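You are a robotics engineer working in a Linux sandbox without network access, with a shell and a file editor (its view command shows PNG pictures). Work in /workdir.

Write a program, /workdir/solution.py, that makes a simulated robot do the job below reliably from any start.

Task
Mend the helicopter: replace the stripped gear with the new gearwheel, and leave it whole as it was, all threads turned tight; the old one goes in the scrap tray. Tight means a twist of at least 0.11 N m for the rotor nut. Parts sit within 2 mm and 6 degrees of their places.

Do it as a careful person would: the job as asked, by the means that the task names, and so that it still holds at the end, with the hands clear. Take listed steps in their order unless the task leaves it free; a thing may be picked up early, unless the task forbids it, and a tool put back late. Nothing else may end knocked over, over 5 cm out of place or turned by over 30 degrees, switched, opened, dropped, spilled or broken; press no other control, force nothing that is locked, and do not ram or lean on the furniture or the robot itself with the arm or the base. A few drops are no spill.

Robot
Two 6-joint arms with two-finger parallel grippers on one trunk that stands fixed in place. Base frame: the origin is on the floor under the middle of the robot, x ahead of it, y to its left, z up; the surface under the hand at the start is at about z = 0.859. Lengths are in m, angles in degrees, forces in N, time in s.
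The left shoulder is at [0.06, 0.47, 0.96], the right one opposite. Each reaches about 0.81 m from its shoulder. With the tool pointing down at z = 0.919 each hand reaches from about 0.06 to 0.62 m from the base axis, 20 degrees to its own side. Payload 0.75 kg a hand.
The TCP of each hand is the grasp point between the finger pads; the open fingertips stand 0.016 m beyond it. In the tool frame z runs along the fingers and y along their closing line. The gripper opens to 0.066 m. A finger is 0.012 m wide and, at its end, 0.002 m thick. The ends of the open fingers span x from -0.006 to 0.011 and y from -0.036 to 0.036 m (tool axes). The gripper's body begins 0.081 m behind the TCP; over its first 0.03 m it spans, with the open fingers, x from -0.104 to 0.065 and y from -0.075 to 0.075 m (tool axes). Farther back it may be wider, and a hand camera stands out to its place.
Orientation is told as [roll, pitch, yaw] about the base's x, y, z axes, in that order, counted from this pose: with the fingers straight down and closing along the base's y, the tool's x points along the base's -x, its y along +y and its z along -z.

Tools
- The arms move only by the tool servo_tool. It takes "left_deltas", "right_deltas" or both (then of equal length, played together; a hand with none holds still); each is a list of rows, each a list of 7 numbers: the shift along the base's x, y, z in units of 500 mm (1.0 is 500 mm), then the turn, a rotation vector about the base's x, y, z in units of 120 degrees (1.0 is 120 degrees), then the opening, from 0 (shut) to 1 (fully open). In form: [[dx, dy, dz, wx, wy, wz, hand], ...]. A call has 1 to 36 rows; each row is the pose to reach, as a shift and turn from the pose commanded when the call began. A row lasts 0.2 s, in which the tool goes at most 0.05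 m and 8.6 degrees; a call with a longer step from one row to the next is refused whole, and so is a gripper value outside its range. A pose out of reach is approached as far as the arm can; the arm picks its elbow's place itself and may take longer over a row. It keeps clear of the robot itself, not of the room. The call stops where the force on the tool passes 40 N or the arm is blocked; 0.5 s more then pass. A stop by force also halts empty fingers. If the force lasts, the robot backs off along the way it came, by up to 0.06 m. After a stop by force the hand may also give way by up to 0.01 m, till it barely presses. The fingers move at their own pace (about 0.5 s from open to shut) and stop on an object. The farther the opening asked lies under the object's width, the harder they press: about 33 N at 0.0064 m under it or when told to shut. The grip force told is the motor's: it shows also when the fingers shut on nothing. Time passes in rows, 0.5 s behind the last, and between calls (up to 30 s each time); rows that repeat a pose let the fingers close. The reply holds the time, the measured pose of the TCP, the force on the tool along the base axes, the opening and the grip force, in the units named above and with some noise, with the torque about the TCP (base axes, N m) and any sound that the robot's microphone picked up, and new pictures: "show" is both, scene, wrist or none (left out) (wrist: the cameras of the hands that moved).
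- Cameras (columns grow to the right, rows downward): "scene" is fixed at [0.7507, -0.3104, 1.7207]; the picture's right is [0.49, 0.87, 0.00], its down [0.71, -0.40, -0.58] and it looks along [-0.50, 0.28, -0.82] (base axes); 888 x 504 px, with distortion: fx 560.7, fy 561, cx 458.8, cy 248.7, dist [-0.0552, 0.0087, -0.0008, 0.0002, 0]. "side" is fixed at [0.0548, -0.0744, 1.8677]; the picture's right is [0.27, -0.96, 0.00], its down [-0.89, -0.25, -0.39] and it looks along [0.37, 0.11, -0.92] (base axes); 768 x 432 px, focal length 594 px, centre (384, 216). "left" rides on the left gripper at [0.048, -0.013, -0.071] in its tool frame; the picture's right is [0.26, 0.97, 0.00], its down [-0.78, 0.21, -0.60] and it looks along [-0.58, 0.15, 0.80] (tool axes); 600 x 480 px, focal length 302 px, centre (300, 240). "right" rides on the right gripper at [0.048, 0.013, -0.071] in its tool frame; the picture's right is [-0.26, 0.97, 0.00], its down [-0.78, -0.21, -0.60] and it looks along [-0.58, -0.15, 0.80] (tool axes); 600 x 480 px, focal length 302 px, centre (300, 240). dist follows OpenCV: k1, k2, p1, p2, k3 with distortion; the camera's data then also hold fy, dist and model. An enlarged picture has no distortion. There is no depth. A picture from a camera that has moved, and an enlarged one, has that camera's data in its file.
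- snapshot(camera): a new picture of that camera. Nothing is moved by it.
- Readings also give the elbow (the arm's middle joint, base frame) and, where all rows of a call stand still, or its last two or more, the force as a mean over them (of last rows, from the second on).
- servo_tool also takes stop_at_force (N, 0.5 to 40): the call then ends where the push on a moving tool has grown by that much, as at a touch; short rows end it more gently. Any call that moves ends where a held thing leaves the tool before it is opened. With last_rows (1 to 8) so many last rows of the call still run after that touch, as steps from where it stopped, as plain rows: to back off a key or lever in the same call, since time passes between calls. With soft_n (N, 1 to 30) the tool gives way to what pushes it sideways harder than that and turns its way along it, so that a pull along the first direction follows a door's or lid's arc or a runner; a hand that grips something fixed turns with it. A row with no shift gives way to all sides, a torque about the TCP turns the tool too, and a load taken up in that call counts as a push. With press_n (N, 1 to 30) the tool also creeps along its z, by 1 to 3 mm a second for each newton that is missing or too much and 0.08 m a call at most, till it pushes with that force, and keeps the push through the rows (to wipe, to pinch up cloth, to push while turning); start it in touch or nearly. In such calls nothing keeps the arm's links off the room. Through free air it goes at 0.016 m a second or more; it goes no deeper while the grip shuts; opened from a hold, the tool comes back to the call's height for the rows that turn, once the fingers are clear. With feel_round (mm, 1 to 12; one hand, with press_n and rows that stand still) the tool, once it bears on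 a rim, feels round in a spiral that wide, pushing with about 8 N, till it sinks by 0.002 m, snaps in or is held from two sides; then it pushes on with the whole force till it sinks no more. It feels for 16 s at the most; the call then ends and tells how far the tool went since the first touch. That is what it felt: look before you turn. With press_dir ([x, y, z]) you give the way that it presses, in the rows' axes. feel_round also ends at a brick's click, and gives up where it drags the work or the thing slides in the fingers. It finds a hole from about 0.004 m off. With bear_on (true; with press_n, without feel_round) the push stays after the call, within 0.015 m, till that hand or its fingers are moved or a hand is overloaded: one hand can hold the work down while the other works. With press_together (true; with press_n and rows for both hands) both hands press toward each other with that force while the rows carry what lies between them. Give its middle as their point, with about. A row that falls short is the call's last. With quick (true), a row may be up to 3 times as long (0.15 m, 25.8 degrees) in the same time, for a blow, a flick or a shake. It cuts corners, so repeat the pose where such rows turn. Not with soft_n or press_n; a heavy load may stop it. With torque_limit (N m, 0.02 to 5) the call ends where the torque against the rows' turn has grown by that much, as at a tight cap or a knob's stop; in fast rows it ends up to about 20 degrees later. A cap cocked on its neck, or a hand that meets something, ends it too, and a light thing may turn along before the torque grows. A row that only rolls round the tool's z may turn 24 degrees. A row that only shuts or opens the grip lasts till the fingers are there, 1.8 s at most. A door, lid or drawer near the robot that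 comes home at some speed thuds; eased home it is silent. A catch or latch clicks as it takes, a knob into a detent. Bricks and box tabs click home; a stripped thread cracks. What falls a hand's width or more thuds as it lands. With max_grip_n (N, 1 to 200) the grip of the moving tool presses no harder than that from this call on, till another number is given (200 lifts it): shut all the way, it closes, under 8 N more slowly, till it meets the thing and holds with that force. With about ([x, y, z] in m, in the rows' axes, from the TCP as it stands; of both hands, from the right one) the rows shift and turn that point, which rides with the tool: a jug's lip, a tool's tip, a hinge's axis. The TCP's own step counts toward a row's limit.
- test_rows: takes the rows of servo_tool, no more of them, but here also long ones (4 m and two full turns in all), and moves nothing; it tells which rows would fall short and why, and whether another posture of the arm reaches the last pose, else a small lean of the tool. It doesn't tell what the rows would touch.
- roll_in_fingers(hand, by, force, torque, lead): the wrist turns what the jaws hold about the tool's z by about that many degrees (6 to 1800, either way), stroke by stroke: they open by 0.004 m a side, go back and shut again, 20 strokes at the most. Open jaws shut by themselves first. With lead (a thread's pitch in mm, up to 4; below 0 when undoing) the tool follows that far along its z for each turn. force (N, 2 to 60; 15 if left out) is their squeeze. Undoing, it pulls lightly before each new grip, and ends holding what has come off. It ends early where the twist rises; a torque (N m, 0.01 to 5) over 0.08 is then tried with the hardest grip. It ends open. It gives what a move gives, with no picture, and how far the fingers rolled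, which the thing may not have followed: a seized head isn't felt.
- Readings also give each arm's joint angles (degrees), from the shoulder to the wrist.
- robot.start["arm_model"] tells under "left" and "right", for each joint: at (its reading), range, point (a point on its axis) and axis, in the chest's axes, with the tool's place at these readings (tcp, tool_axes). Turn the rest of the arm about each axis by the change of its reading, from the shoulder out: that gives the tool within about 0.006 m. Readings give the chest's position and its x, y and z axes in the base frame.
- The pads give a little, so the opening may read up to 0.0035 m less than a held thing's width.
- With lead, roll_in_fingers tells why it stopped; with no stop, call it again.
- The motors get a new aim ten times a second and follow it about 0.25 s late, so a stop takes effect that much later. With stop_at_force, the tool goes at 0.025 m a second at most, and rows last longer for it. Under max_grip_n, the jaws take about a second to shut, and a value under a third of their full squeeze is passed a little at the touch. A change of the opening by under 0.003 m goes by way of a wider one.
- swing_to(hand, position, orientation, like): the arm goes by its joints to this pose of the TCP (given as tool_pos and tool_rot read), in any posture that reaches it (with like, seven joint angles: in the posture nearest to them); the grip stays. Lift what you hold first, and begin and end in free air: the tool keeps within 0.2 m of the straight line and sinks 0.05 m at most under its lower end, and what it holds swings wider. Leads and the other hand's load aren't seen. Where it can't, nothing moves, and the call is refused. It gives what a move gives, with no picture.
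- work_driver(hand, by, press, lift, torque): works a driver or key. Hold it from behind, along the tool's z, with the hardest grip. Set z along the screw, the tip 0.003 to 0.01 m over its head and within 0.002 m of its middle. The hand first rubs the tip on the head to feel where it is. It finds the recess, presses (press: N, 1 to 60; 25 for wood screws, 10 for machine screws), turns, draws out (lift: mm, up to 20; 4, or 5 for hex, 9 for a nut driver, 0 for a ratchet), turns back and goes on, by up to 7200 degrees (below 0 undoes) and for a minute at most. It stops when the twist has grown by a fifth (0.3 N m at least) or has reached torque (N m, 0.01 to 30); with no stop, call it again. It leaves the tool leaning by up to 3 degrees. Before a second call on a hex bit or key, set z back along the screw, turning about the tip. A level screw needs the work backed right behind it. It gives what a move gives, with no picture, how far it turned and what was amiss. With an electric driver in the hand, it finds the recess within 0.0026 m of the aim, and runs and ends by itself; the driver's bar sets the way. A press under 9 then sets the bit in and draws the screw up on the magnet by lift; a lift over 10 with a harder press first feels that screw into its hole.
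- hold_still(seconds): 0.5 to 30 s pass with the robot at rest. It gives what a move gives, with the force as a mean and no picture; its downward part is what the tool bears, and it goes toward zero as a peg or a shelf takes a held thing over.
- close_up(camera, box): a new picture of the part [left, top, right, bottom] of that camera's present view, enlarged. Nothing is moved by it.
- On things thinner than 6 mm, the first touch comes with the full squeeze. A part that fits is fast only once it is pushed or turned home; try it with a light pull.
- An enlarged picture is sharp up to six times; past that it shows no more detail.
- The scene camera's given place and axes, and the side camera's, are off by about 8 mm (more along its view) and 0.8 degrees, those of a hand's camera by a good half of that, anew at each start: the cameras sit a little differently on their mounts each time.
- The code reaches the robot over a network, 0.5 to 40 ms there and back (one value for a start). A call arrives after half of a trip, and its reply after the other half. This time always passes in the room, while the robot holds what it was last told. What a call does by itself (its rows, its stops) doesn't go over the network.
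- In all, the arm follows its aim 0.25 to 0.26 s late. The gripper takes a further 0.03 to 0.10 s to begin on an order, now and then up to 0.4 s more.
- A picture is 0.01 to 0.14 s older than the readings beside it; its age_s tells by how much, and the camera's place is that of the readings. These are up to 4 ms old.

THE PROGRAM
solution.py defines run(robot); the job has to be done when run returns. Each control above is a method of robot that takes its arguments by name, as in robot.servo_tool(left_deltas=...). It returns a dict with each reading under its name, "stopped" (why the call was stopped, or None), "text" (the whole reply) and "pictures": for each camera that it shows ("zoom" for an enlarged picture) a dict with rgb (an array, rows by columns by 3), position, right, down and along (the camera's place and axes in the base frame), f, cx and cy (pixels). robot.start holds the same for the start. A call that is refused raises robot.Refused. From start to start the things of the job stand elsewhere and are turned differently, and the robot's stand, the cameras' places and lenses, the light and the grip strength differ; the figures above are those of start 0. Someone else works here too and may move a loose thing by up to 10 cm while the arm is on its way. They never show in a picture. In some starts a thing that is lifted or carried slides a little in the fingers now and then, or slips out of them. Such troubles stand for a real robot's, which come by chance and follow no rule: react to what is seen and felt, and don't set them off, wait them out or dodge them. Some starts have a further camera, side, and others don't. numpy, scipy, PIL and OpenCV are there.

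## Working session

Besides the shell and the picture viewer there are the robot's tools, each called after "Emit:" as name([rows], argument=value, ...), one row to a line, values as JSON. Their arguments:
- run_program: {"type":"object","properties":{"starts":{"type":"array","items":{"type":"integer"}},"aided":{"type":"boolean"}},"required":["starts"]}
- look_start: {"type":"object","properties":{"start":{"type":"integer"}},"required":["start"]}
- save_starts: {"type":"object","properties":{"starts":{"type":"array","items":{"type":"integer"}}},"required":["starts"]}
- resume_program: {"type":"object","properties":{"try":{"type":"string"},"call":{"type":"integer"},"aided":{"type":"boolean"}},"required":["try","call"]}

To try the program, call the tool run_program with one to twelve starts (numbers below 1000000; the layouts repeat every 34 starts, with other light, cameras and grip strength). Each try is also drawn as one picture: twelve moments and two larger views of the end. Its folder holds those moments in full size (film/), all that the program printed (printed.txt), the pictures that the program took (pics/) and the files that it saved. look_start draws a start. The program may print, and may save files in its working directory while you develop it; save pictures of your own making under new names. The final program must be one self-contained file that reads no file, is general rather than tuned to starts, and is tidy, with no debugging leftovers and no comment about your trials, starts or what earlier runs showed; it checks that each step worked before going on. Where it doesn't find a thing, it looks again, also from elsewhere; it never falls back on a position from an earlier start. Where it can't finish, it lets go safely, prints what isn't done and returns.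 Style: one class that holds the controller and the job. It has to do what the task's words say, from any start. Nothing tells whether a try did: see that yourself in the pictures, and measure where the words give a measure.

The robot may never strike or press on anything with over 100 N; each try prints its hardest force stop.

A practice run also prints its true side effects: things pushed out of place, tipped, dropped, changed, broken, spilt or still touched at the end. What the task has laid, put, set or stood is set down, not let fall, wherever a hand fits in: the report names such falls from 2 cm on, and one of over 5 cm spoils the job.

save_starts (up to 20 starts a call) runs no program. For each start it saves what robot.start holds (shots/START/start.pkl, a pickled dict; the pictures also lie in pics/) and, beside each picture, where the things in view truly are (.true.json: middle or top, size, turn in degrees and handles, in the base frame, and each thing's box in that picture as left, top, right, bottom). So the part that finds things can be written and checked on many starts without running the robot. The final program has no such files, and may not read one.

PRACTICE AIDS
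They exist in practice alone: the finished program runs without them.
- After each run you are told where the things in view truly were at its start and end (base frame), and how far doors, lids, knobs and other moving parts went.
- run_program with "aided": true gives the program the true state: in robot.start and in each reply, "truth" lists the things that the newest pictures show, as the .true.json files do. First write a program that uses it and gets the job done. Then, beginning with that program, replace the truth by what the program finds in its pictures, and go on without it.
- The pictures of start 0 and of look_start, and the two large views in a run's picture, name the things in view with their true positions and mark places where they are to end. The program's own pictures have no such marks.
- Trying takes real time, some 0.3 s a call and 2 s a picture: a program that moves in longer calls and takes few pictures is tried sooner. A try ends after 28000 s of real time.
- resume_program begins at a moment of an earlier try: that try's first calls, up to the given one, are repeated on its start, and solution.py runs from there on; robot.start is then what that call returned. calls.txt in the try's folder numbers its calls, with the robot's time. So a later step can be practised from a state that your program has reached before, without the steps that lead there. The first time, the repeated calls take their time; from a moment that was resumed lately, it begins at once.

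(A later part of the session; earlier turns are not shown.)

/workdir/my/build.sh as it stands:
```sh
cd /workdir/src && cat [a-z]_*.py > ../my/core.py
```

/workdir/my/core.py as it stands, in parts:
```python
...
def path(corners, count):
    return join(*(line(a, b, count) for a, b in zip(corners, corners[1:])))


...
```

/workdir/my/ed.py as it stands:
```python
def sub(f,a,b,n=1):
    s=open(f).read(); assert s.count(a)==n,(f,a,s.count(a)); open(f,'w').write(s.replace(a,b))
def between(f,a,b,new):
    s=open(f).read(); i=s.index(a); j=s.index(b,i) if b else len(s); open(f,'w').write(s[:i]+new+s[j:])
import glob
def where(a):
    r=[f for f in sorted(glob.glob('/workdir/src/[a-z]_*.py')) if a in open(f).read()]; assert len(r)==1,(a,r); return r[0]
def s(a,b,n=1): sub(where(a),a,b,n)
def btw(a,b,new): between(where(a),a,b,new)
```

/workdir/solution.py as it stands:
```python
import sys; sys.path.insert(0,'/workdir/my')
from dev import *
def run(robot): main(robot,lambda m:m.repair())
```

```bash
cd /workdir; cat src/a_*.py src/b_*.py src/d_*.py
```

```text
"""Replace the stripped main gear of a model helicopter.

Lengths are in mm and angles in radians, except where a name says degrees.
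"""
from itertools import product
from types import SimpleNamespace

import cv2
import numpy as np
from numpy.linalg import inv, norm, solve
from scipy.spatial import ConvexHull
from scipy.spatial.transform import Rotation


# ---------------------------------------------------------------- poses

DOWN = np.diag([-1.0, 1.0, -1.0])
ZENITH = np.array([0.0, 0.0, 1e4])


def unit(v):
    return v / np.maximum(norm(v, axis=-1, keepdims=True), 1e-12)


def turn(vector):
    return cv2.Rodrigues(np.array(vector, float))[0]


def frame(place=(0, 0, 0), axes=np.eye(3)):
    pose = np.eye(4)
    pose[:3, :3], pose[:3, 3] = axes, place
    return pose


def upright(place=(0, 0, 0), degrees=0.0):
    return frame(place, turn([0, 0, np.radians(degrees)]))


def pointing_down(place, degrees=0.0, lean=0.0):
    """A tool pose; lean tips the fingers the way that the hand camera looks."""
    return upright(place, degrees) @ frame(axes=turn([0, -np.radians(lean), 0]) @ DOWN)


def tipped(degrees, old=0.0, new=0.0):
    """A turn about the x axis that brings the point at height old to height new."""
    return frame((0, 0, new), turn([np.radians(degrees), 0, 0])) @ frame((0, 0, -old))


def carry(pose, points):
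    return np.asarray(points, float) @ pose[:3, :3].T + pose[:3, 3]


def twist(step):
    return frame(step[:3], turn(step[3:]))


def gap(goal, pose):
    """Shift and rotation vector, along the base axes, from pose to goal."""
    rotation = Rotation.from_matrix(goal[:3, :3] @ pose[:3, :3].T)
    return np.r_[goal[:3, 3] - pose[:3, 3], rotation.as_rotvec()]


def moved(pose, step):
    return frame(pose[:3, 3] + step[:3], turn(step[3:]) @ pose[:3, :3])


def raised(pose, height):
    return frame((0, 0, height)) @ pose


def adjoint(pose):
    axes = pose[:3, :3]
    return np.block([[axes, np.cross(pose[:3, 3], axes.T).T], [np.zeros((3, 3)), axes]])


def polar(radius, degrees):
    return carry(upright(degrees=degrees), (radius, 0, 0))


def heading(pose):
    return np.degrees(np.arctan2(-pose[0, 1], pose[1, 1]))


def tilt(pose):
    return np.degrees(np.arccos(np.clip(pose[2, 2], -1, 1)))


def wrap(degrees, period=360.0):
    return (degrees + period / 2) % period - period / 2


def spread(mm, degrees):
    return np.r_[np.broadcast_to(mm, 3), np.radians(np.broadcast_to(degrees, 3))]


# ---------------------------------------------------------------- arms

JOINTS = [0, 1, 3, 4, 5, 6]
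STIFFNESS = np.array([43.0, 265.0, 227.0, 10.0, 37.0, 10.4])  # N m a radian


def make_arm(start, side):
    model = start["arm_model"][side]
    chest = frame(np.array(start["chest position"]) * 1e3, np.array(start["chest axes"]).T)
    axes = Rotation.from_matrix(np.array(model["tool_axes"]).T).as_matrix()
    points = carry(chest, np.array(model["point"])[JOINTS] * 1e3)
    home = chest @ frame(np.array(model["tcp"]) * 1e3, axes)
    shoulder, elbow, wrist = points[[1, 2, 4]]
    return SimpleNamespace(
        at=np.radians(model["at"])[JOINTS], points=points, home=home,
        axes=unit(np.array(model["axis"])[JOINTS] @ chest[:3, :3].T),
        shoulder=shoulder, span=0.989 * (norm(elbow - shoulder) + norm(wrist - elbow)),
        hand=norm(home[:3, 3] - wrist), joints=None, aim=None, width=None, opening=1.0,
        offset=np.zeros(6), trim=np.zeros(6), way=np.zeros(6), astray=False)


def forward(arm, joints):
    """The tool's pose, and each joint's screw about the base origin."""
    pose, axes, points = np.eye(4), [], []
    for axis, point, angle in zip(arm.axes, arm.points, joints - arm.at):
        axes.append(pose[:3, :3] @ axis)
        points.append(carry(pose, point))
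        rotation = turn(axis * angle)
        pose = pose @ frame(point - rotation @ point, rotation)
    return pose @ arm.home, np.hstack([np.cross(points, axes), axes]).T


def backward(arm, goal, joints):
    """The joint angles, near the given ones, that come closest to the goal."""
    scale = np.array([1, 1, 1, 200, 200, 200.0])
    for _ in range(40):
        pose, screws = forward(arm, joints)
        error = gap(goal, pose) * scale
        if np.abs(error).max() < 0.005:
            break
        slope = adjoint(frame(-pose[:3, 3])) @ screws * scale[:, None]
        step = solve(slope.T @ slope + 4 * np.eye(6), slope.T @ error)
        joints = joints + step * min(1, 0.3 / np.abs(step).max())
        joints[2] = max(joints[2], np.radians(8))
    return joints


def aim_for(arm, joints):
    """The pose to command so that, for all their sag and friction, the joints read these angles."""
    wrist = carry(forward(arm, joints)[0], (0, 0, -arm.hand))
    lever = norm((wrist - arm.shoulder)[:2]) / 400
    sag = np.radians([0.04, 1.25 * lever - 0.36, 0.6, 0, 0, 0]) + arm.trim
    friction = np.radians([0.22, 0.12 + 0.55 * lever, 0.5, 0.18, 0.2, 0.38])
    return forward(arm, joints - sag + friction * arm.way)[0]


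def azimuth(arm, place):
    x, y = place[:2] - arm.shoulder[:2]
    return np.degrees(np.arctan2(y, x))


def wrist_roll(arm, pose):
    """Degrees by which a tool pose is turned out of the arm's own plane."""
    return wrap(heading(pose) - azimuth(arm, pose[:3, 3]))


def headroom(arm, pose):
    """How far the tool could rise from a pose before the arm is stretched out."""
    wrist = carry(pose, (0, 0, -arm.hand)) - arm.shoulder
    return np.sqrt(max(arm.span ** 2 - wrist[:2] @ wrist[:2], 0)) - wrist[2]


def overbend(arm, pose):
    """The turn that a tool pose needs so that the wrist does not bend to its stop."""
    reach = carry(pose, (0, 0, -arm.hand)) - arm.shoulder
    forearm = turn(unit(np.cross((0, 0, 1), reach)) * np.arccos(min(norm(reach) / arm.span, 1))) @ unit(reach)
    excess = np.arccos(forearm @ pose[:3, 2]) - np.radians(121)
    return np.r_[0, 0, 0, unit(np.cross(pose[:3, 2], forearm)) * max(excess, 0)]

# ---------------------------------------------------------------- shapes

def piece(points=(), along=(0, 0, 1), bulge=0.0, solids=()):
    """Samples of visible edges, and the convex solids that hide what lies behind them.

    A sample with a bulge lies on the axis of a round rod and stands for its outline.
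    """
    points = np.array(points, float).reshape(-1, 3)
    return SimpleNamespace(
        points=points, along=unit(np.broadcast_to(np.array(along, float), points.shape)),
        bulge=np.broadcast_to(bulge, len(points)), solids=list(solids))


def join(*pieces):
    return piece(np.vstack([p.points for p in pieces]), np.vstack([p.along for p in pieces]),
                 np.concatenate([p.bulge for p in pieces]), sum((p.solids for p in pieces), []))


def line(a, b, count, bulge=0.0):
    a, b = np.array(a, float), np.array(b, float)
    return piece(a + (np.arange(count)[:, None] + 0.5) / count * (b - a), b - a, bulge)


def path(corners, count):
    return join(*(line(a, b, count) for a, b in zip(corners, corners[1:])))


def rod(a, b, radius, count):
    return join(line(a, b, count, radius), line(a, b, count, -radius))


def ring(z, radius, count, x=0.0, y=0.0):
    angle = (np.arange(count) + 0.5) * 2 * np.pi / count
    c, s = np.cos(angle), np.sin(angle)
    return piece(np.c_[x + radius * c, y + radius * s, z + 0 * c], np.c_[-s, c, 0 * c])


def ball(centre, radius):
    return join(*(rod(centre - way, centre + way, radius, 1) for way in ring(0, 0.1, 10).points[:5]))


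def solid(corners):
    corners = np.array(corners, float)
    faces = ConvexHull(corners).equations
    faces = faces[np.unique(faces.round(4), axis=0, return_index=True)[1]]
    return piece(solids=[SimpleNamespace(corners=corners, faces=faces)])


def box(xs, ys, zs):
    return solid([(x, y, z) for x in xs for y in ys for z in zs])


def drum(low, high, radius, x=0.0, y=0.0):
    return solid(np.vstack([ring(z, radius, 16, x, y).points for z in (low, high)]))


def disc(low, high, radius, count):
    return join(ring(low, radius, count), ring(high, radius, count), drum(low, high, radius))


def posed(shape, pose):
    return join(piece(carry(pose, shape.points), shape.along @ pose[:3, :3].T, shape.bulge),
                *(solid(carry(pose, body.corners)) for body in shape.solids))


def bulk(shape):
    """Points that together span the shape."""
    return np.vstack([shape.points] + [body.corners for body in shape.solids])


def outline(shape, eye):
    sight = eye - shape.points
    sight -= shape.along * (sight * shape.along).sum(1, keepdims=True)
    near = np.clip(np.abs(shape.bulge) / np.maximum(norm(sight, axis=1), 1e-6), 0, 1)
    sight = unit(sight)
    aside = np.cross(shape.along, sight) * (shape.bulge * np.sqrt(1 - near ** 2))[:, None]
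    return shape.points + aside + sight * (np.abs(shape.bulge) * near)[:, None]


def hidden(shape, points, eye, skin):
    """Which points lie behind the shape's solids, shrunk by skin."""
    result = np.zeros(len(points), bool)
    for faces in (body.faces for body in shape.solids):
        slope = (eye - points) @ faces[:, :3].T
        slope[np.abs(slope) < 1e-9] = 1e-9
        cross = -(points @ faces[:, :3].T + faces[:, 3] + skin) / slope
        enter = np.where(slope < 0, cross, 0).max(1, initial=0)
        result |= enter < np.where(slope > 0, cross, 1).min(1, initial=1)
    return result


# ---------------------------------------------------------------- pictures

def camera_pose(picture):
    axes = np.array([picture["right"], picture["down"], picture["along"]]).T
    return frame(np.array(picture["position"]) * 1e3, Rotation.from_matrix(axes).as_matrix())


def make_view(picture, camera):
    rgb, f = picture["rgb"], picture["f"]
    centre = np.array([picture["cx"], picture["cy"]]) - 0.5
    if picture.get("dist") is not None:
        lens = np.array([[f, 0, centre[0]], [0, picture.get("fy", f), centre[1]], [0, 0, 1]])
        ideal = np.array([[f, 0, centre[0]], [0, f, centre[1]], [0, 0, 1]])
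        rgb = cv2.undistort(rgb, lens, np.array(picture["dist"], float), None, ideal)
    r, g, b = cv2.split(np.log(cv2.GaussianBlur(rgb.astype(np.float32), (0, 0), 0.9) + 40))
    tones = np.dstack([(r + g + b) / 3, r - g, 0.7 * ((r + g) / 2 - b)])
    bright = tones[..., 0] >= np.percentile(tones[..., 0], 70)
    tones -= np.median(tones[bright], axis=0)
    return SimpleNamespace(camera=camera, rgb=rgb, tones=tones, f=f, centre=centre,
                           size=np.array(rgb.shape[1::-1]), open=np.ones(rgb.shape[:2], np.uint8))


def project(view, points):
    return view.centre + view.f * points[..., :2] / np.maximum(points[..., 2:], 1e-3)


def sample(image, pixels, border=cv2.BORDER_REPLICATE):
    pixels = pixels.astype(np.float32)
    return cv2.remap(image, pixels[..., 0], pixels[..., 1], cv2.INTER_LINEAR, borderMode=border)


def steps_along(view, pixels, normals, reach):
    """The strongest colour steps along each normal: their offsets in pixels, and weights."""
    offsets = np.arange(-reach - 2.0, reach + 2.5)
    rays = pixels[:, None] + offsets[None, :, None] * normals[:, None]
    aside = normals[:, None, ::-1] * [1, -1]
    profile = sum(sample(view.tones, rays + k * aside) for k in (-1.5, 0, 1.5)) / 3
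    slope = norm(profile[:, 2:] - profile[:, :-2], axis=2) / 2
    a, b, c = slope[:, :-2], slope[:, 1:-1], slope[:, 2:]
    peaks = np.where((b > a) & (b >= c), b, 0)
    places = offsets[2:-2] + np.clip((a - c) / np.minimum(2 * (a - 2 * b + c), -1e-9), -0.5, 0.5)
    best = np.argsort(-peaks, axis=1)[:, :4]
    peaks = np.take_along_axis(peaks, best, 1)
    weights = np.clip((peaks - 0.008) / 0.03, 0, 1) * (0.5 + 0.5 * np.clip(peaks / 0.15, 0, 1))
    return np.take_along_axis(places, best, 1), weights


def tint(tones, colour):
    """How much, from 0 to 1, the tones are of a colour; the bright bench counts as white."""
    red, yellow = tones[..., 1], tones[..., 2]
    amounts = {"red": red / 0.35, "blue": -yellow / 0.18, "yellow": (yellow - np.abs(red) / 2) / 0.12,
               "plain": 1.5 - np.hypot(red, yellow) / 0.12}
    return np.clip(amounts[colour], 0, 1)


def direction(normals):
    return np.round(np.arctan2(normals[:, 1], normals[:, 0]) / (np.pi / 8)).astype(int) % 8


def edge_maps(tones, width):
    """For eight directions, how much like an edge the picture is about each pixel."""
    gx, gy = cv2.Sobel(tones, -1, 1, 0) / 8, cv2.Sobel(tones, -1, 0, 1) / 8
    xx, xy, yy = (gx * gx).sum(2), (gx * gy).sum(2), (gy * gy).sum(2)
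    strength = np.clip((np.sqrt(xx + yy) - 0.008) / 0.04, 0, 1)
    maps = []
    for angle in np.arange(8) * np.pi / 8:
        c, s = float(np.cos(angle)), float(np.sin(angle))
        edge = ((c * c * xx + 2 * c * s * xy + s * s * yy) / (xx + yy + 1e-9)) ** 3 * strength
        edge = cv2.GaussianBlur(cv2.dilate(edge, np.ones((2 * width + 1,) * 2)), (0, 0), max(width, 0.7))
        maps.append(edge - 0.7 * cv2.blur(edge, (41, 41)))
    return np.array(maps)
```

```bash
cd /workdir; python3 - <<'E'
import ast,re,collections
src=open('my/core.py').read(); t=ast.parse(src)
defs=set()
for n in t.body:
    if isinstance(n,(ast.FunctionDef,ast.ClassDef)): defs.add(n.name)
    if isinstance(n,ast.ClassDef): defs|={m.name for m in n.body if isinstance(m,ast.FunctionDef)}
    if isinstance(n,ast.Assign):
        for x in n.targets: defs|={y.id for y in ast.walk(x) if isinstance(y,ast.Name)}
    if isinstance(n,(ast.Import,ast.ImportFrom)): defs|={a.asname or a.name for a in n.names}
use=collections.Counter()
for n in ast.walk(t):
    if isinstance(n,ast.Name) and isinstance(n.ctx,ast.Load): use[n.id]+=1
    if isinstance(n,ast.Attribute): use[n.attr]+=1
print('unused',[d for d in defs if not use[d]])
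for f in ast.walk(t):
    if isinstance(f,ast.FunctionDef):
        st={n.id for n in ast.walk(f) if isinstance(n,ast.Name) and isinstance(n.ctx,ast.Store)}|{a.arg for a in f.args.args}
        ld={n.id for n in ast.walk(f) if isinstance(n,ast.Name) and isinstance(n.ctx,ast.Load)}
        u=st-ld-{'_','self'}
        if u: print(f.name,u)
print(max(map(len,src.split('\n'))), [w for w in ('open(','truth','pickle','imwrite','sleep','start 0','trial ') if w in src])
E
cp my/core.py solution.py; cp my/core.py my/core_v6.py; md5sum solution.py
```

```text
unused ['run', '__init__']
template {'about'}
scan_level {'score'}
119 []
6952a8a92af1458dcb56b1272652922a  solution.py
```

```bash
cd /workdir; python3 - <<'E'
import sys; sys.path.insert(0,'my')
from ed import *
s("shape, about = self.things[part].shape, self.things[part]\n","shape = self.things[part].shape\n")
E
bash my/build.sh; cp my/core.py solution.py; cp my/core.py my/core_v6.py; python3 -c "import ast;ast.parse(open('solution.py').read())"; md5sum solution.py
```

```text
e917c344c473c3ba04c872599195d75a  solution.py
```

Emit:
run_program(starts=[250,251,252,253,254,255,256,257,258,259,260,261])

```text
start 250: the program ran to its end; ended at 1140 s after 676 calls; force stops 0; side effects: none; picture: runs/040_start250/film.png
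truly, at the start (base frame, m): gearwheel middle [0.313, 0.32, 0.876], turned 41.0 degrees; bearing bridge middle [0.398, 0.12, 0.945], turned -90.0 degrees; swashplate middle [0.398, 0.12, 0.961], turned -90.0 degrees; rotor head middle [0.398, 0.12, 0.985], turned -90.0 degrees; rotor nut middle [0.398, 0.12, 1.006], turned -90.0 degrees; stripped gear middle [0.398, 0.12, 0.928], turned -90.0 degrees; scrap tray top [0.363, -0.265, 0.872], turned -90.0 degrees; model helicopter middle [0.398, 0.042, 0.938], turned -90.0 degrees; scrap tray middle [0.363, -0.265, 0.881], turned -90.0 degrees; nut driver middle [0.555, 0.27, 0.877], turned 180.0 degrees; speed controller board middle [0.59, 0.14, 0.882], turned -90.0 degrees; flight battery middle [0.615, 0.341, 0.883], turned 91.0 degrees; brass wool ball middle [0.57, -0.04, 0.888], turned -90.0 degrees
truly, at the end (base frame, m): gearwheel middle [0.394, 0.121, 0.928], turned 29.0 degrees; bearing bridge middle [0.393, 0.121, 0.945], turned -91.0 degrees; swashplate middle [0.393, 0.121, 0.961], turned -91.0 degrees; rotor head middle [0.393, 0.121, 0.985], turned -92.0 degrees; rotor nut middle [0.394, 0.121, 1.006], turned 86.0 degrees; stripped gear middle [0.364, -0.264, 0.88], turned -92.0 degrees; scrap tray top [0.363, -0.265, 0.872], turned -90.0 degrees; white battery minus lead middle [0.559, 0.633, 0.872]; white battery plus lead middle [0.566, 0.633, 0.872]; flight battery middle [0.558, 0.729, 0.883], turned -91.0 degrees; scrap tray middle [0.363, -0.265, 0.881], turned -90.0 degrees; blue battery plug middle [0.61, 0.51, 0.872], turned 1.0 degrees; orange battery plug middle [0.631, 0.6, 0.872], turned -178.0 degrees
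truly, parts that move: pitch stick turns from 0 (shut) to 27 (open) degrees: -0 at the start, -0 to -0 on the way, -0 at the end; roll gimbal turns from 0 (shut) to 25 (open) degrees: 0 at the start, 0 to 0 on the way, 0 at the end; transmitter power switch turns from -12 (shut) to 12 (open) degrees: -12 at the start, -12 to -12 on the way, -12 at the end; throttle stick turns from -27 (shut) to 27 (open) degrees: -27 at the start, -27 to -27 on the way, -27 at the end; tape measure hook slides from 0 (shut) to 50 (open) mm: -0 at the start, -0 to -0 on the way, -0 at the end; temperature dial turns from 0 (shut) to 240 (open) degrees: 0 at the start, 0 to 0 on the way, 0 at the end; yaw gimbal turns from 0 (shut) to 25 (open) degrees: 0 at the start, 0 to 0 on the way, 0 at the end; fume fan switch turns from -12 (shut) to 12 (open) degrees: -12 at the start, -12 to -12 on the way, -12 at the end
The nut is tight at about 0.21 N m.
The helicopter is mended.

start 251: the program ran to its end; ended at 1216 s after 704 calls; force stops 0; side effects: none; picture: runs/040_start251/film.png
truly, at the start (base frame, m): gearwheel middle [0.302, 0.259, 0.876], turned 5.0 degrees; bearing bridge middle [0.398, 0.07, 0.945], turned -90.0 degrees; swashplate middle [0.398, 0.07, 0.961], turned -90.0 degrees; rotor head middle [0.398, 0.07, 0.985], turned -90.0 degrees; rotor nut middle [0.398, 0.07, 1.006], turned -90.0 degrees; stripped gear middle [0.398, 0.07, 0.928], turned -90.0 degrees; scrap tray top [0.363, -0.315, 0.872], turned -90.0 degrees; model helicopter middle [0.398, -0.008, 0.938], turned -90.0 degrees; nut driver middle [0.555, 0.22, 0.877], turned 180.0 degrees; scrap tray middle [0.363, -0.315, 0.881], turned -90.0 degrees; brass wool ball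 middle [0.57, -0.09, 0.888], turned -90.0 degrees; speed controller board middle [0.59, 0.09, 0.882], turned -90.0 degrees; flight battery middle [0.615, 0.291, 0.883], turned 91.0 degrees; soldering iron stand middle [0.635, -0.09, 0.889], turned -90.0 degrees
truly, at the end (base frame, m): gearwheel middle [0.396, 0.076, 0.928], turned -31.0 degrees; bearing bridge middle [0.396, 0.076, 0.945], turned -91.0 degrees; swashplate middle [0.396, 0.076, 0.961], turned -92.0 degrees; rotor head middle [0.396, 0.076, 0.985], turned -92.0 degrees; rotor nut middle [0.395, 0.076, 1.006], turned 85.0 degrees; stripped gear middle [0.362, -0.313, 0.88], turned -30.0 degrees; scrap tray top [0.363, -0.315, 0.872], turned -90.0 degrees; scrap tray middle [0.363, -0.315, 0.881], turned -90.0 degrees; white battery minus lead middle [0.559, 0.583, 0.872]; white battery plug middle [0.557, 0.51, 0.872], turned 179.0 degrees; white battery plus lead middle [0.566, 0.583, 0.872]; flight battery middle [0.558, 0.679, 0.883], turned -91.0 degrees; blue battery plug middle [0.61, 0.46, 0.872], turned 1.0 degrees; orange battery plug middle [0.631, 0.55, 0.872], turned -178.0 degrees; orange battery minus lead middle [0.629, 0.623, 0.872]; tape measure middle [0.504, 0.854, 0.881], turned -114.0 degrees
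truly, parts that move: pitch stick turns from 0 (shut) to 27 (open) degrees: -0 at the start, -0 to -0 on the way, -0 at the end; roll gimbal turns from 0 (shut) to 25 (open) degrees: 0 at the start, 0 to 0 on the way, 0 at the end; tape measure hook slides from 0 (shut) to 50 (open) mm: -0 at the start, -0 to -0 on the way, -0 at the end; rear left motor turns from 0 (shut) to 360 (open) degrees: -0 at the start, -0 to -0 on the way, -0 at the end; temperature dial turns from 0 (shut) to 240 (open) degrees: 0 at the start, 0 to 0 on the way, 0 at the end; throttle stick turns from -27 (shut) to 27 (open) degrees: -27 at the start, -27 to -27 on the way, -27 at the end; transmitter power switch turns from -12 (shut) to 12 (open) degrees: -12 at the start, -12 to -12 on the way, -12 at the end; charge current dial turns from 0 (shut) to 240 (open) degrees: 0 at the start, 0 to 0 on the way, 0 at the end
Trying again: the old gear was not where it had been.
Trying again: the nut slipped out of the fingers.
The nut is tight at about 0.21 N m.
The helicopter is mended.

start 252: the program ran to its end; ended at 1100 s after 657 calls; force stops 0; side effects: none; picture: runs/040_start252/film.png
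truly, at the start (base frame, m): gearwheel middle [0.286, 0.335, 0.876], turned -115.0 degrees; bearing bridge middle [0.398, 0.17, 0.945], turned -90.0 degrees; swashplate middle [0.398, 0.17, 0.961], turned -90.0 degrees; rotor head middle [0.398, 0.17, 0.985], turned -90.0 degrees; rotor nut middle [0.398, 0.17, 1.006], turned -90.0 degrees; stripped gear middle [0.398, 0.17, 0.928], turned -90.0 degrees; scrap tray top [0.363, -0.215, 0.872], turned -90.0 degrees; model helicopter middle [0.398, 0.092, 0.938], turned -90.0 degrees; nut driver middle [0.555, 0.32, 0.877], turned 180.0 degrees; scrap tray middle [0.363, -0.215, 0.881], turned -90.0 degrees; flight battery middle [0.615, 0.391, 0.883], turned 91.0 degrees; blue battery plus lead middle [0.603, 0.487, 0.872]; blue battery minus lead middle [0.611, 0.487, 0.872]; speed controller board middle [0.59, 0.19, 0.882], turned -90.0 degrees; white battery plug middle [0.557, 0.61, 0.872], turned 179.0 degrees; blue battery plug middle [0.61, 0.56, 0.872], turned 1.0 degrees
truly, at the end (base frame, m): gearwheel middle [0.402, 0.172, 0.928], turned -151.0 degrees; bearing bridge middle [0.402, 0.172, 0.945], turned -91.0 degrees; swashplate middle [0.402, 0.172, 0.961], turned -92.0 degrees; rotor head middle [0.402, 0.172, 0.985], turned -92.0 degrees; rotor nut middle [0.401, 0.172, 1.006], turned 130.0 degrees; stripped gear middle [0.364, -0.213, 0.88], turned -149.0 degrees; scrap tray top [0.363, -0.215, 0.872], turned -90.0 degrees; white battery plug middle [0.557, 0.61, 0.872], turned 179.0 degrees; white battery minus lead middle [0.559, 0.683, 0.872]; white battery plus lead middle [0.566, 0.683, 0.872]; blue battery plug middle [0.61, 0.56, 0.872], turned 1.0 degrees; flight battery middle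 [0.558, 0.779, 0.883], turned -91.0 degrees; blue battery plus lead middle [0.603, 0.487, 0.872]; blue battery minus lead middle [0.611, 0.487, 0.872]; orange battery plug middle [0.631, 0.65, 0.872], turned -178.0 degrees; nut driver middle [0.555, 0.32, 0.877], turned 180.0 degrees
truly, parts that move: throttle stick turns from -27 (shut) to 27 (open) degrees: -27 at the start, -27 to -27 on the way, -27 at the end; temperature dial turns from 0 (shut) to 240 (open) degrees: 0 at the start, 0 to 0 on the way, 0 at the end; pitch stick turns from 0 (shut) to 27 (open) degrees: -0 at the start, -0 to -0 on the way, -0 at the end; tape measure hook slides from 0 (shut) to 50 (open) mm: -0 at the start, -0 to -0 on the way, -0 at the end; transmitter power switch turns from -12 (shut) to 12 (open) degrees: -12 at the start, -12 to -12 on the way, -12 at the end; roll gimbal turns from 0 (shut) to 25 (open) degrees: 0 at the start, 0 to 0 on the way, 0 at the end; charge current dial turns from 0 (shut) to 240 (open) degrees: 0 at the start, 0 to 0 on the way, 0 at the end; stop button slides from 0 (shut) to 2 (open) mm: -0 at the start, -0 to -0 on the way, -0 at the end
The nut is tight at about 0.23 N m.
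The helicopter is mended.

start 253: the program ran to its end; ended at 1096 s after 657 calls; force stops 0; side effects: none; picture: runs/040_start253/film.png
truly, at the start (base frame, m): gearwheel middle [0.331, 0.292, 0.876], turned 152.0 degrees; bearing bridge middle [0.448, 0.22, 0.945], turned -90.0 degrees; swashplate middle [0.448, 0.22, 0.961], turned -90.0 degrees; rotor head middle [0.448, 0.22, 0.985], turned -90.0 degrees; rotor nut middle [0.448, 0.22, 1.006], turned -90.0 degrees; stripped gear middle [0.448, 0.22, 0.928], turned -90.0 degrees; scrap tray top [0.413, -0.165, 0.872], turned -90.0 degrees; model helicopter middle [0.448, 0.142, 0.938], turned -90.0 degrees; nut driver middle [0.605, 0.37, 0.877], turned 180.0 degrees; scrap tray middle [0.413, -0.165, 0.881], turned -90.0 degrees; speed controller board middle [0.64, 0.24, 0.882], turned -90.0 degrees
truly, at the end (base frame, m): gearwheel middle [0.439, 0.226, 0.928], turned 144.0 degrees; bearing bridge middle [0.439, 0.226, 0.945], turned -96.0 degrees; swashplate middle [0.439, 0.226, 0.961], turned -97.0 degrees; rotor head middle [0.439, 0.226, 0.985], turned -97.0 degrees; rotor nut middle [0.439, 0.225, 1.006], turned 150.0 degrees; stripped gear middle [0.414, -0.164, 0.88], turned -91.0 degrees; scrap tray top [0.413, -0.165, 0.872], turned -90.0 degrees; white battery plug middle [0.607, 0.66, 0.872], turned 179.0 degrees; model helicopter middle [0.431, 0.148, 0.938], turned -96.0 degrees; white battery minus lead middle [0.609, 0.733, 0.872]; nut driver middle [0.605, 0.37, 0.877], turned 180.0 degrees
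truly, parts that move: temperature dial turns from 0 (shut) to 240 (open) degrees: 0 at the start, 0 to 0 on the way, 0 at the end; pitch stick turns from 0 (shut) to 27 (open) degrees: -0 at the start, -0 to -0 on the way, -0 at the end; tape measure hook slides from 0 (shut) to 50 (open) mm: -0 at the start, -0 to -0 on the way, -0 at the end; soldering station switch turns from -12 (shut) to 12 (open) degrees: -12 at the start, -12 to -12 on the way, -12 at the end; throttle stick turns from -27 (shut) to 27 (open) degrees: -27 at the start, -27 to -27 on the way, -27 at the end; transmitter power switch turns from -12 (shut) to 12 (open) degrees: -12 at the start, -12 to -12 on the way, -12 at the end; yaw gimbal turns from 0 (shut) to 25 (open) degrees: 0 at the start, 0 to 0 on the way, 0 at the end; roll gimbal turns from 0 (shut) to 25 (open) degrees: 0 at the start, 0 to 0 on the way, 0 at the end
Trying again: the swashplate slipped out of the fingers.
The nut is tight at about 0.17 N m.
The helicopter is mended.

start 254: the program ran to its end; ended at 1181 s after 701 calls; force stops 0; side effects: none; picture: runs/040_start254/film.png
truly, at the start (base frame, m): gearwheel middle [0.288, 0.351, 0.876], turned 15.0 degrees; bearing bridge middle [0.398, 0.22, 0.945], turned -90.0 degrees; swashplate middle [0.398, 0.22, 0.961], turned -90.0 degrees; rotor head middle [0.398, 0.22, 0.985], turned -90.0 degrees; rotor nut middle [0.398, 0.22, 1.006], turned -90.0 degrees; stripped gear middle [0.398, 0.22, 0.928], turned -90.0 degrees; scrap tray top [0.363, -0.165, 0.872], turned -90.0 degrees; model helicopter middle [0.398, 0.142, 0.938], turned -90.0 degrees; nut driver middle [0.555, 0.37, 0.877], turned 180.0 degrees; speed controller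 board middle [0.59, 0.24, 0.882], turned -90.0 degrees; flight battery middle [0.615, 0.441, 0.883], turned 91.0 degrees; scrap tray middle [0.363, -0.165, 0.881], turned -90.0 degrees; brass wool ball middle [0.57, 0.06, 0.888], turned -90.0 degrees; blue battery plus lead middle [0.603, 0.537, 0.872]; blue battery minus lead middle [0.611, 0.537, 0.872]; solder reel middle [0.65, 0.145, 0.88], turned -90.0 degrees
truly, at the end (base frame, m): gearwheel middle [0.386, 0.221, 0.928], turned 28.0 degrees; bearing bridge middle [0.386, 0.222, 0.945], turned -93.0 degrees; swashplate middle [0.386, 0.222, 0.961], turned -93.0 degrees; rotor head middle [0.386, 0.221, 0.985], turned -93.0 degrees; rotor nut middle [0.386, 0.221, 1.006], turned 82.0 degrees; stripped gear middle [0.369, -0.172, 0.88], turned -85.0 degrees; scrap tray top [0.363, -0.165, 0.872], turned -90.0 degrees; white battery plug middle [0.557, 0.66, 0.872], turned 179.0 degrees; white battery minus lead middle [0.559, 0.733, 0.872]; white battery plus lead middle [0.566, 0.733, 0.872]; blue battery plus lead middle [0.603, 0.537, 0.872]; nut driver middle [0.555, 0.37, 0.877], turned 180.0 degrees; blue battery plug middle [0.61, 0.61, 0.872], turned 1.0 degrees; blue battery minus lead middle [0.611, 0.537, 0.872]; model helicopter middle [0.383, 0.144, 0.938], turned -92.0 degrees; flight battery middle [0.615, 0.441, 0.883], turned 91.0 degrees
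truly, parts that move: temperature dial turns from 0 (shut) to 240 (open) degrees: 0 at the start, 0 to 0 on the way, 0 at the end; pitch stick turns from 0 (shut) to 27 (open) degrees: -0 at the start, -0 to -0 on the way, -0 at the end; tape measure hook slides from 0 (shut) to 50 (open) mm: -0 at the start, -0 to -0 on the way, -0 at the end; roll gimbal turns from 0 (shut) to 25 (open) degrees: 0 at the start, 0 to 0 on the way, 0 at the end; transmitter power switch turns from -12 (shut) to 12 (open) degrees: -12 at the start, -12 to -12 on the way, -12 at the end; throttle stick turns from -27 (shut) to 27 (open) degrees: -27 at the start, -27 to -27 on the way, -27 at the end; charge current dial turns from 0 (shut) to 240 (open) degrees: 0 at the start, 0 to 0 on the way, 0 at the end; yaw gimbal turns from 0 (shut) to 25 (open) degrees: 0 at the start, 0 to 0 on the way, 0 at the end
The nut is tight at about 0.20 N m.
The helicopter is mended.

start 255: the program ran to its end; ended at 1096 s after 643 calls; force stops 0; side effects: none; picture: runs/040_start255/film.png
truly, at the start (base frame, m): gearwheel middle [0.42, 0.48, 0.876], turned -146.0 degrees; bearing bridge middle [0.448, 0.27, 0.945], turned -90.0 degrees; swashplate middle [0.448, 0.27, 0.961], turned -90.0 degrees; rotor head middle [0.448, 0.27, 0.985], turned -90.0 degrees; rotor nut middle [0.448, 0.27, 1.006], turned -90.0 degrees; stripped gear middle [0.448, 0.27, 0.928], turned -90.0 degrees; scrap tray top [0.413, -0.115, 0.872], turned -90.0 degrees; model helicopter middle [0.448, 0.192, 0.938], turned -90.0 degrees; nut driver middle [0.605, 0.42, 0.877], turned 180.0 degrees; speed controller board middle [0.64, 0.29, 0.882], turned -90.0 degrees; flight battery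 middle [0.665, 0.491, 0.883], turned 91.0 degrees
truly, at the end (base frame, m): gearwheel middle [0.437, 0.269, 0.928], turned -161.0 degrees; bearing bridge middle [0.437, 0.268, 0.945], turned -99.0 degrees; swashplate middle [0.437, 0.269, 0.961], turned -99.0 degrees; rotor head middle [0.437, 0.269, 0.985], turned -100.0 degrees; rotor nut middle [0.437, 0.268, 1.006], turned 51.0 degrees; stripped gear middle [0.414, -0.113, 0.88], turned -31.0 degrees; scrap tray top [0.413, -0.115, 0.872], turned -90.0 degrees; model helicopter middle [0.424, 0.192, 0.938], turned -99.0 degrees; nut driver middle [0.605, 0.42, 0.877], turned 180.0 degrees
truly, parts that move: temperature dial turns from 0 (shut) to 240 (open) degrees: 0 at the start, 0 to 0 on the way, 0 at the end; pitch stick turns from 0 (shut) to 27 (open) degrees: -0 at the start, -0 to -0 on the way, -0 at the end; tape measure hook slides from 0 (shut) to 50 (open) mm: -0 at the start, -0 to -0 on the way, -0 at the end; throttle stick turns from -27 (shut) to 27 (open) degrees: -27 at the start, -27 to -27 on the way, -27 at the end; soldering station switch turns from -12 (shut) to 12 (open) degrees: -12 at the start, -12 to -12 on the way, -12 at the end; roll gimbal turns from 0 (shut) to 25 (open) degrees: 0 at the start, 0 to 0 on the way, 0 at the end; transmitter power switch turns from -12 (shut) to 12 (open) degrees: -12 at the start, -12 to -12 on the way, -12 at the end; yaw gimbal turns from 0 (shut) to 25 (open) degrees: 0 at the start, 0 to 0 on the way, 0 at the end
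The nut is tight at about 0.21 N m.
The helicopter is mended.

start 256: the program ran to its end; ended at 1131 s after 672 calls; force stops 0; side effects: none; picture: runs/040_start256/film.png
truly, at the start (base frame, m): gearwheel middle [0.3, 0.277, 0.876], turned -100.0 degrees; bearing bridge middle [0.398, 0.12, 0.945], turned -90.0 degrees; swashplate middle [0.398, 0.12, 0.961], turned -90.0 degrees; rotor head middle [0.398, 0.12, 0.985], turned -90.0 degrees; rotor nut middle [0.398, 0.12, 1.006], turned -90.0 degrees; stripped gear middle [0.398, 0.12, 0.928], turned -90.0 degrees; scrap tray top [0.363, -0.265, 0.872], turned -90.0 degrees; model helicopter middle [0.398, 0.042, 0.938], turned -90.0 degrees; scrap tray middle [0.363, -0.265, 0.881], turned -90.0 degrees; nut driver middle [0.555, 0.27, 0.877], turned 180.0 degrees; speed controller board middle [0.59, 0.14, 0.882], turned -90.0 degrees; flight battery middle [0.615, 0.341, 0.883], turned 91.0 degrees
truly, at the end (base frame, m): gearwheel middle [0.396, 0.114, 0.928], turned -92.0 degrees; bearing bridge middle [0.396, 0.114, 0.945], turned -92.0 degrees; swashplate middle [0.396, 0.114, 0.961], turned -92.0 degrees; rotor head middle [0.396, 0.114, 0.985], turned -92.0 degrees; rotor nut middle [0.396, 0.114, 1.006], turned 88.0 degrees; stripped gear middle [0.365, -0.265, 0.88], turned -89.0 degrees; scrap tray top [0.363, -0.265, 0.872], turned -90.0 degrees; white battery plug middle [0.557, 0.56, 0.872], turned 179.0 degrees; white battery minus lead middle [0.559, 0.633, 0.872]; white battery plus lead middle [0.566, 0.633, 0.872]; flight battery middle [0.558, 0.729, 0.883], turned -91.0 degrees; scrap tray middle [0.363, -0.265, 0.881], turned -90.0 degrees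; blue battery plug middle [0.61, 0.51, 0.872], turned 1.0 degrees; orange battery plug middle [0.631, 0.6, 0.872], turned -178.0 degrees; blue battery plus lead middle [0.603, 0.437, 0.872]; orange battery minus lead middle [0.629, 0.673, 0.872]
truly, parts that move: pitch stick turns from 0 (shut) to 27 (open) degrees: -0 at the start, -0 to -0 on the way, -0 at the end; roll gimbal turns from 0 (shut) to 25 (open) degrees: 0 at the start, 0 to 0 on the way, 0 at the end; throttle stick turns from -27 (shut) to 27 (open) degrees: -27 at the start, -27 to -27 on the way, -27 at the end; rear left motor turns from 0 (shut) to 360 (open) degrees: -0 at the start, -0 to -0 on the way, -0 at the end; tape measure hook slides from 0 (shut) to 50 (open) mm: -0 at the start, -0 to -0 on the way, -0 at the end; temperature dial turns from 0 (shut) to 240 (open) degrees: 0 at the start, 0 to 0 on the way, 0 at the end; transmitter power switch turns from -12 (shut) to 12 (open) degrees: -12 at the start, -12 to -12 on the way, -12 at the end; yaw gimbal turns from 0 (shut) to 25 (open) degrees: 0 at the start, 0 to 0 on the way, 0 at the end
Trying again: the old gear was not where it had been.
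The nut is tight at about 0.22 N m.
The helicopter is mended.

start 257: the program ran to its end; ended at 1139 s after 664 calls; force stops 0; side effects: none; picture: runs/040_start257/film.png
truly, at the start (base frame, m): gearwheel middle [0.285, 0.194, 0.876], turned 55.0 degrees; bearing bridge middle [0.398, 0.17, 0.945], turned -90.0 degrees; swashplate middle [0.398, 0.17, 0.961], turned -90.0 degrees; rotor head middle [0.398, 0.17, 0.985], turned -90.0 degrees; rotor nut middle [0.398, 0.17, 1.006], turned -90.0 degrees; stripped gear middle [0.398, 0.17, 0.928], turned -90.0 degrees; scrap tray top [0.363, -0.215, 0.872], turned -90.0 degrees; model helicopter middle [0.398, 0.092, 0.938], turned -90.0 degrees; nut driver middle [0.555, 0.32, 0.877], turned 180.0 degrees; scrap tray middle [0.363, -0.215, 0.881], turned -90.0 degrees; speed controller board middle [0.59, 0.19, 0.882], turned -90.0 degrees; flight battery middle [0.615, 0.391, 0.883], turned 91.0 degrees
truly, at the end (base frame, m): gearwheel middle [0.39, 0.172, 0.928], turned 92.0 degrees; bearing bridge middle [0.389, 0.172, 0.945], turned -88.0 degrees; swashplate middle [0.389, 0.172, 0.961], turned -89.0 degrees; rotor head middle [0.389, 0.172, 0.985], turned -90.0 degrees; rotor nut middle [0.389, 0.172, 1.006], turned 5.0 degrees; stripped gear middle [0.362, -0.216, 0.88], turned -150.0 degrees; scrap tray top [0.363, -0.215, 0.872], turned -90.0 degrees; white battery plug middle [0.557, 0.61, 0.872], turned 179.0 degrees; blue battery plug middle [0.61, 0.56, 0.872], turned 1.0 degrees; blue battery plus lead middle [0.603, 0.487, 0.872]; blue battery minus lead middle [0.611, 0.487, 0.872]; orange battery plug middle [0.631, 0.65, 0.872], turned -178.0 degrees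; nut driver middle [0.555, 0.32, 0.877], turned 180.0 degrees
truly, parts that move: pitch stick turns from 0 (shut) to 27 (open) degrees: -0 at the start, -0 to -0 on the way, -0 at the end; throttle stick turns from -27 (shut) to 27 (open) degrees: -27 at the start, -27 to -27 on the way, -27 at the end; tape measure hook slides from 0 (shut) to 50 (open) mm: -0 at the start, -0 to -0 on the way, -0 at the end; temperature dial turns from 0 (shut) to 240 (open) degrees: 0 at the start, 0 to 0 on the way, 0 at the end; transmitter power switch turns from -12 (shut) to 12 (open) degrees: -12 at the start, -12 to -12 on the way, -12 at the end; stop button slides from 0 (shut) to 2 (open) mm: -0 at the start, -0 to -0 on the way, -0 at the end; roll gimbal turns from 0 (shut) to 25 (open) degrees: 0 at the start, 0 to 0 on the way, 0 at the end; yaw gimbal turns from 0 (shut) to 25 (open) degrees: 0 at the start, 0 to 0 on the way, 0 at the end
The nut is tight at about 0.20 N m.
The helicopter is mended.

start 258: the program ran to its end; ended at 1146 s after 692 calls; force stops 0; side effects: none; picture: runs/040_start258/film.png
truly, at the start (base frame, m): gearwheel middle [0.489, 0.363, 0.876], turned 13.0 degrees; bearing bridge middle [0.448, 0.12, 0.945], turned -90.0 degrees; swashplate middle [0.448, 0.12, 0.961], turned -90.0 degrees; rotor head middle [0.448, 0.12, 0.985], turned -90.0 degrees; rotor nut middle [0.448, 0.12, 1.006], turned -90.0 degrees; stripped gear middle [0.448, 0.12, 0.928], turned -90.0 degrees; scrap tray top [0.413, -0.265, 0.872], turned -90.0 degrees; model helicopter middle [0.448, 0.042, 0.938], turned -90.0 degrees; scrap tray middle [0.413, -0.265, 0.881], turned -90.0 degrees; nut driver middle [0.605, 0.27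, 0.877], turned 180.0 degrees; brass wool ball middle [0.62, -0.04, 0.888], turned -90.0 degrees; speed controller board middle [0.64, 0.14, 0.882], turned -90.0 degrees
truly, at the end (base frame, m): gearwheel middle [0.437, 0.133, 0.928], turned -27.0 degrees; bearing bridge middle [0.437, 0.133, 0.945], turned -88.0 degrees; swashplate middle [0.437, 0.133, 0.961], turned -88.0 degrees; rotor head middle [0.437, 0.133, 0.985], turned -88.0 degrees; rotor nut middle [0.437, 0.133, 1.006], turned 130.0 degrees; stripped gear middle [0.416, -0.265, 0.88], turned -151.0 degrees; scrap tray top [0.413, -0.265, 0.872], turned -90.0 degrees; scrap tray middle [0.413, -0.265, 0.881], turned -90.0 degrees
truly, parts that move: pitch stick turns from 0 (shut) to 27 (open) degrees: -0 at the start, -0 to -0 on the way, -0 at the end; roll gimbal turns from 0 (shut) to 25 (open) degrees: 0 at the start, 0 to 0 on the way, 0 at the end; tape measure hook slides from 0 (shut) to 50 (open) mm: -0 at the start, -0 to -0 on the way, -0 at the end; rear left motor turns from 0 (shut) to 360 (open) degrees: -0 at the start, -0 to -0 on the way, -0 at the end; throttle stick turns from -27 (shut) to 27 (open) degrees: -27 at the start, -27 to -27 on the way, -27 at the end; transmitter power switch turns from -12 (shut) to 12 (open) degrees: -12 at the start, -12 to -12 on the way, -12 at the end; yaw gimbal turns from 0 (shut) to 25 (open) degrees: 0 at the start, 0 to 0 on the way, 0 at the end; soldering station switch turns from -12 (shut) to 12 (open) degrees: -12 at the start, -12 to -12 on the way, -12 at the end
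The nut is tight at about 0.29 N m.
The helicopter is mended.

start 259: the program ran to its end; ended at 1101 s after 662 calls; force stops 0; side effects: none; picture: runs/040_start259/film.png
truly, at the start (base frame, m): gearwheel middle [0.413, 0.334, 0.876], turned 126.0 degrees; bearing bridge middle [0.398, 0.12, 0.945], turned -90.0 degrees; swashplate middle [0.398, 0.12, 0.961], turned -90.0 degrees; rotor head middle [0.398, 0.12, 0.985], turned -90.0 degrees; rotor nut middle [0.398, 0.12, 1.006], turned -90.0 degrees; stripped gear middle [0.398, 0.12, 0.928], turned -90.0 degrees; scrap tray top [0.363, -0.265, 0.872], turned -90.0 degrees; model helicopter middle [0.398, 0.042, 0.938], turned -90.0 degrees; scrap tray middle [0.363, -0.265, 0.881], turned -90.0 degrees; nut driver middle [0.555, 0.27, 0.877], turned 180.0 degrees; speed controller board middle [0.59, 0.14, 0.882], turned -90.0 degrees; brass wool ball middle [0.57, -0.04, 0.888], turned -90.0 degrees; flight battery middle [0.615, 0.341, 0.883], turned 91.0 degrees
truly, at the end (base frame, m): gearwheel middle [0.389, 0.126, 0.928], turned 83.0 degrees; bearing bridge middle [0.389, 0.126, 0.945], turned -98.0 degrees; swashplate middle [0.389, 0.126, 0.961], turned -98.0 degrees; rotor head middle [0.388, 0.126, 0.985], turned -98.0 degrees; rotor nut middle [0.389, 0.126, 1.006], turned 99.0 degrees; stripped gear middle [0.364, -0.267, 0.88], turned -91.0 degrees; scrap tray top [0.363, -0.265, 0.872], turned -90.0 degrees; white battery plug middle [0.557, 0.56, 0.872], turned 179.0 degrees; white battery minus lead middle [0.559, 0.633, 0.872]; white battery plus lead middle [0.566, 0.633, 0.872]; flight battery middle [0.558, 0.729, 0.883], turned -91.0 degrees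; scrap tray middle [0.363, -0.265, 0.881], turned -90.0 degrees; blue battery plug middle [0.61, 0.51, 0.872], turned 1.0 degrees; orange battery plug middle [0.631, 0.6, 0.872], turned -178.0 degrees; blue battery plus lead middle [0.603, 0.437, 0.872]; orange battery minus lead middle [0.629, 0.673, 0.872]
truly, parts that move: pitch stick turns from 0 (shut) to 27 (open) degrees: -0 at the start, -0 to -0 on the way, -0 at the end; roll gimbal turns from 0 (shut) to 25 (open) degrees: 0 at the start, 0 to 0 on the way, 0 at the end; throttle stick turns from -27 (shut) to 27 (open) degrees: -27 at the start, -27 to -27 on the way, -27 at the end; tape measure hook slides from 0 (shut) to 50 (open) mm: -0 at the start, -0 to -0 on the way, -0 at the end; temperature dial turns from 0 (shut) to 240 (open) degrees: 0 at the start, 0 to 0 on the way, 0 at the end; transmitter power switch turns from -12 (shut) to 12 (open) degrees: -12 at the start, -12 to -12 on the way, -12 at the end; yaw gimbal turns from 0 (shut) to 25 (open) degrees: 0 at the start, 0 to 0 on the way, 0 at the end; fume fan switch turns from -12 (shut) to 12 (open) degrees: -12 at the start, -12 to -12 on the way, -12 at the end
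The nut is tight at about 0.20 N m.
The helicopter is mended.

start 260: the program ran to its end; ended at 1123 s after 658 calls; force stops 0; side effects: none; picture: runs/040_start260/film.png
truly, at the start (base frame, m): gearwheel middle [0.445, 0.316, 0.876], turned 139.0 degrees; bearing bridge middle [0.398, 0.12, 0.945], turned -90.0 degrees; swashplate middle [0.398, 0.12, 0.961], turned -90.0 degrees; rotor head middle [0.398, 0.12, 0.985], turned -90.0 degrees; rotor nut middle [0.398, 0.12, 1.006], turned -90.0 degrees; stripped gear middle [0.398, 0.12, 0.928], turned -90.0 degrees; scrap tray top [0.363, -0.265, 0.872], turned -90.0 degrees; model helicopter middle [0.398, 0.042, 0.938], turned -90.0 degrees; scrap tray middle [0.363, -0.265, 0.881], turned -90.0 degrees; nut driver middle [0.555, 0.27, 0.877], turned 180.0 degrees; brass wool ball middle [0.57, -0.04, 0.888], turned -90.0 degrees; speed controller board middle [0.59, 0.14, 0.882], turned -90.0 degrees; flight battery middle [0.615, 0.341, 0.883], turned 91.0 degrees
truly, at the end (base frame, m): gearwheel middle [0.393, 0.128, 0.928], turned 88.0 degrees; bearing bridge middle [0.393, 0.128, 0.945], turned -92.0 degrees; swashplate middle [0.393, 0.128, 0.961], turned -92.0 degrees; rotor head middle [0.393, 0.128, 0.985], turned -92.0 degrees; rotor nut middle [0.393, 0.128, 1.006], turned 103.0 degrees; stripped gear middle [0.363, -0.264, 0.88], turned -90.0 degrees; scrap tray top [0.363, -0.265, 0.872], turned -90.0 degrees; scrap tray middle [0.363, -0.265, 0.881], turned -90.0 degrees; blue battery plus lead middle [0.603, 0.437, 0.872]; blue battery minus lead middle [0.611, 0.437, 0.872]
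truly, parts that move: pitch stick turns from 0 (shut) to 27 (open) degrees: -0 at the start, -0 to -0 on the way, -0 at the end; roll gimbal turns from 0 (shut) to 25 (open) degrees: 0 at the start, 0 to 0 on the way, 0 at the end; throttle stick turns from -27 (shut) to 27 (open) degrees: -27 at the start, -27 to -27 on the way, -27 at the end; tape measure hook slides from 0 (shut) to 50 (open) mm: -0 at the start, -0 to -0 on the way, -0 at the end; transmitter power switch turns from -12 (shut) to 12 (open) degrees: -12 at the start, -12 to -12 on the way, -12 at the end; yaw gimbal turns from 0 (shut) to 25 (open) degrees: 0 at the start, 0 to 0 on the way, 0 at the end; temperature dial turns from 0 (shut) to 240 (open) degrees: 0 at the start, 0 to 0 on the way, 0 at the end; soldering station switch turns from -12 (shut) to 12 (open) degrees: -12 at the start, -12 to -12 on the way, -12 at the end
The nut is tight at about 0.19 N m.
The helicopter is mended.

start 261: the program ran to its end; ended at 1185 s after 696 calls; force stops 0; side effects: none; picture: runs/040_start261/film.png
truly, at the start (base frame, m): gearwheel middle [0.35, 0.325, 0.876], turned -56.0 degrees; bearing bridge middle [0.448, 0.12, 0.945], turned -90.0 degrees; swashplate middle [0.448, 0.12, 0.961], turned -90.0 degrees; rotor head middle [0.448, 0.12, 0.985], turned -90.0 degrees; rotor nut middle [0.448, 0.12, 1.006], turned -90.0 degrees; stripped gear middle [0.448, 0.12, 0.928], turned -90.0 degrees; scrap tray top [0.413, -0.265, 0.872], turned -90.0 degrees; model helicopter middle [0.448, 0.042, 0.938], turned -90.0 degrees; scrap tray middle [0.413, -0.265, 0.881], turned -90.0 degrees; nut driver middle [0.605, 0.27, 0.877], turned 180.0 degrees
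truly, at the end (base frame, m): gearwheel middle [0.44, 0.123, 0.928], turned -86.0 degrees; bearing bridge middle [0.439, 0.124, 0.945], turned -87.0 degrees; swashplate middle [0.439, 0.123, 0.961], turned -87.0 degrees; rotor head middle [0.439, 0.123, 0.985], turned -87.0 degrees; rotor nut middle [0.44, 0.123, 1.006], turned 138.0 degrees; stripped gear middle [0.414, -0.267, 0.88], turned -150.0 degrees; scrap tray top [0.413, -0.265, 0.872], turned -90.0 degrees; white battery plug middle [0.607, 0.56, 0.872], turned 179.0 degrees; white battery minus lead middle [0.609, 0.633, 0.872]; white battery plus lead middle [0.616, 0.633, 0.872]; scrap tray middle [0.413, -0.265, 0.881], turned -90.0 degrees; flight battery middle [0.608, 0.729, 0.883], turned -91.0 degrees
truly, parts that move: soldering station switch turns from -12 (shut) to 12 (open) degrees: -12 at the start, -12 to -12 on the way, -12 at the end; pitch stick turns from 0 (shut) to 27 (open) degrees: -0 at the start, -0 to -0 on the way, -0 at the end; roll gimbal turns from 0 (shut) to 25 (open) degrees: 0 at the start, 0 to 0 on the way, 0 at the end; tape measure hook slides from 0 (shut) to 50 (open) mm: -0 at the start, -0 to -0 on the way, -0 at the end; rear left motor turns from 0 (shut) to 360 (open) degrees: -0 at the start, -0 to -0 on the way, -0 at the end; temperature dial turns from 0 (shut) to 240 (open) degrees: 0 at the start, 0 to 0 on the way, 0 at the end; throttle stick turns from -27 (shut) to 27 (open) degrees: -27 at the start, -27 to -27 on the way, -27 at the end; transmitter power switch turns from -12 (shut) to 12 (open) degrees: -12 at the start, -12 to -12 on the way, -12 at the end
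Trying again: the bridge was not where it had been.
Trying again: the bridge could not be gripped where it lay.
The nut is tight at about 0.20 N m.
The helicopter is mended.
```

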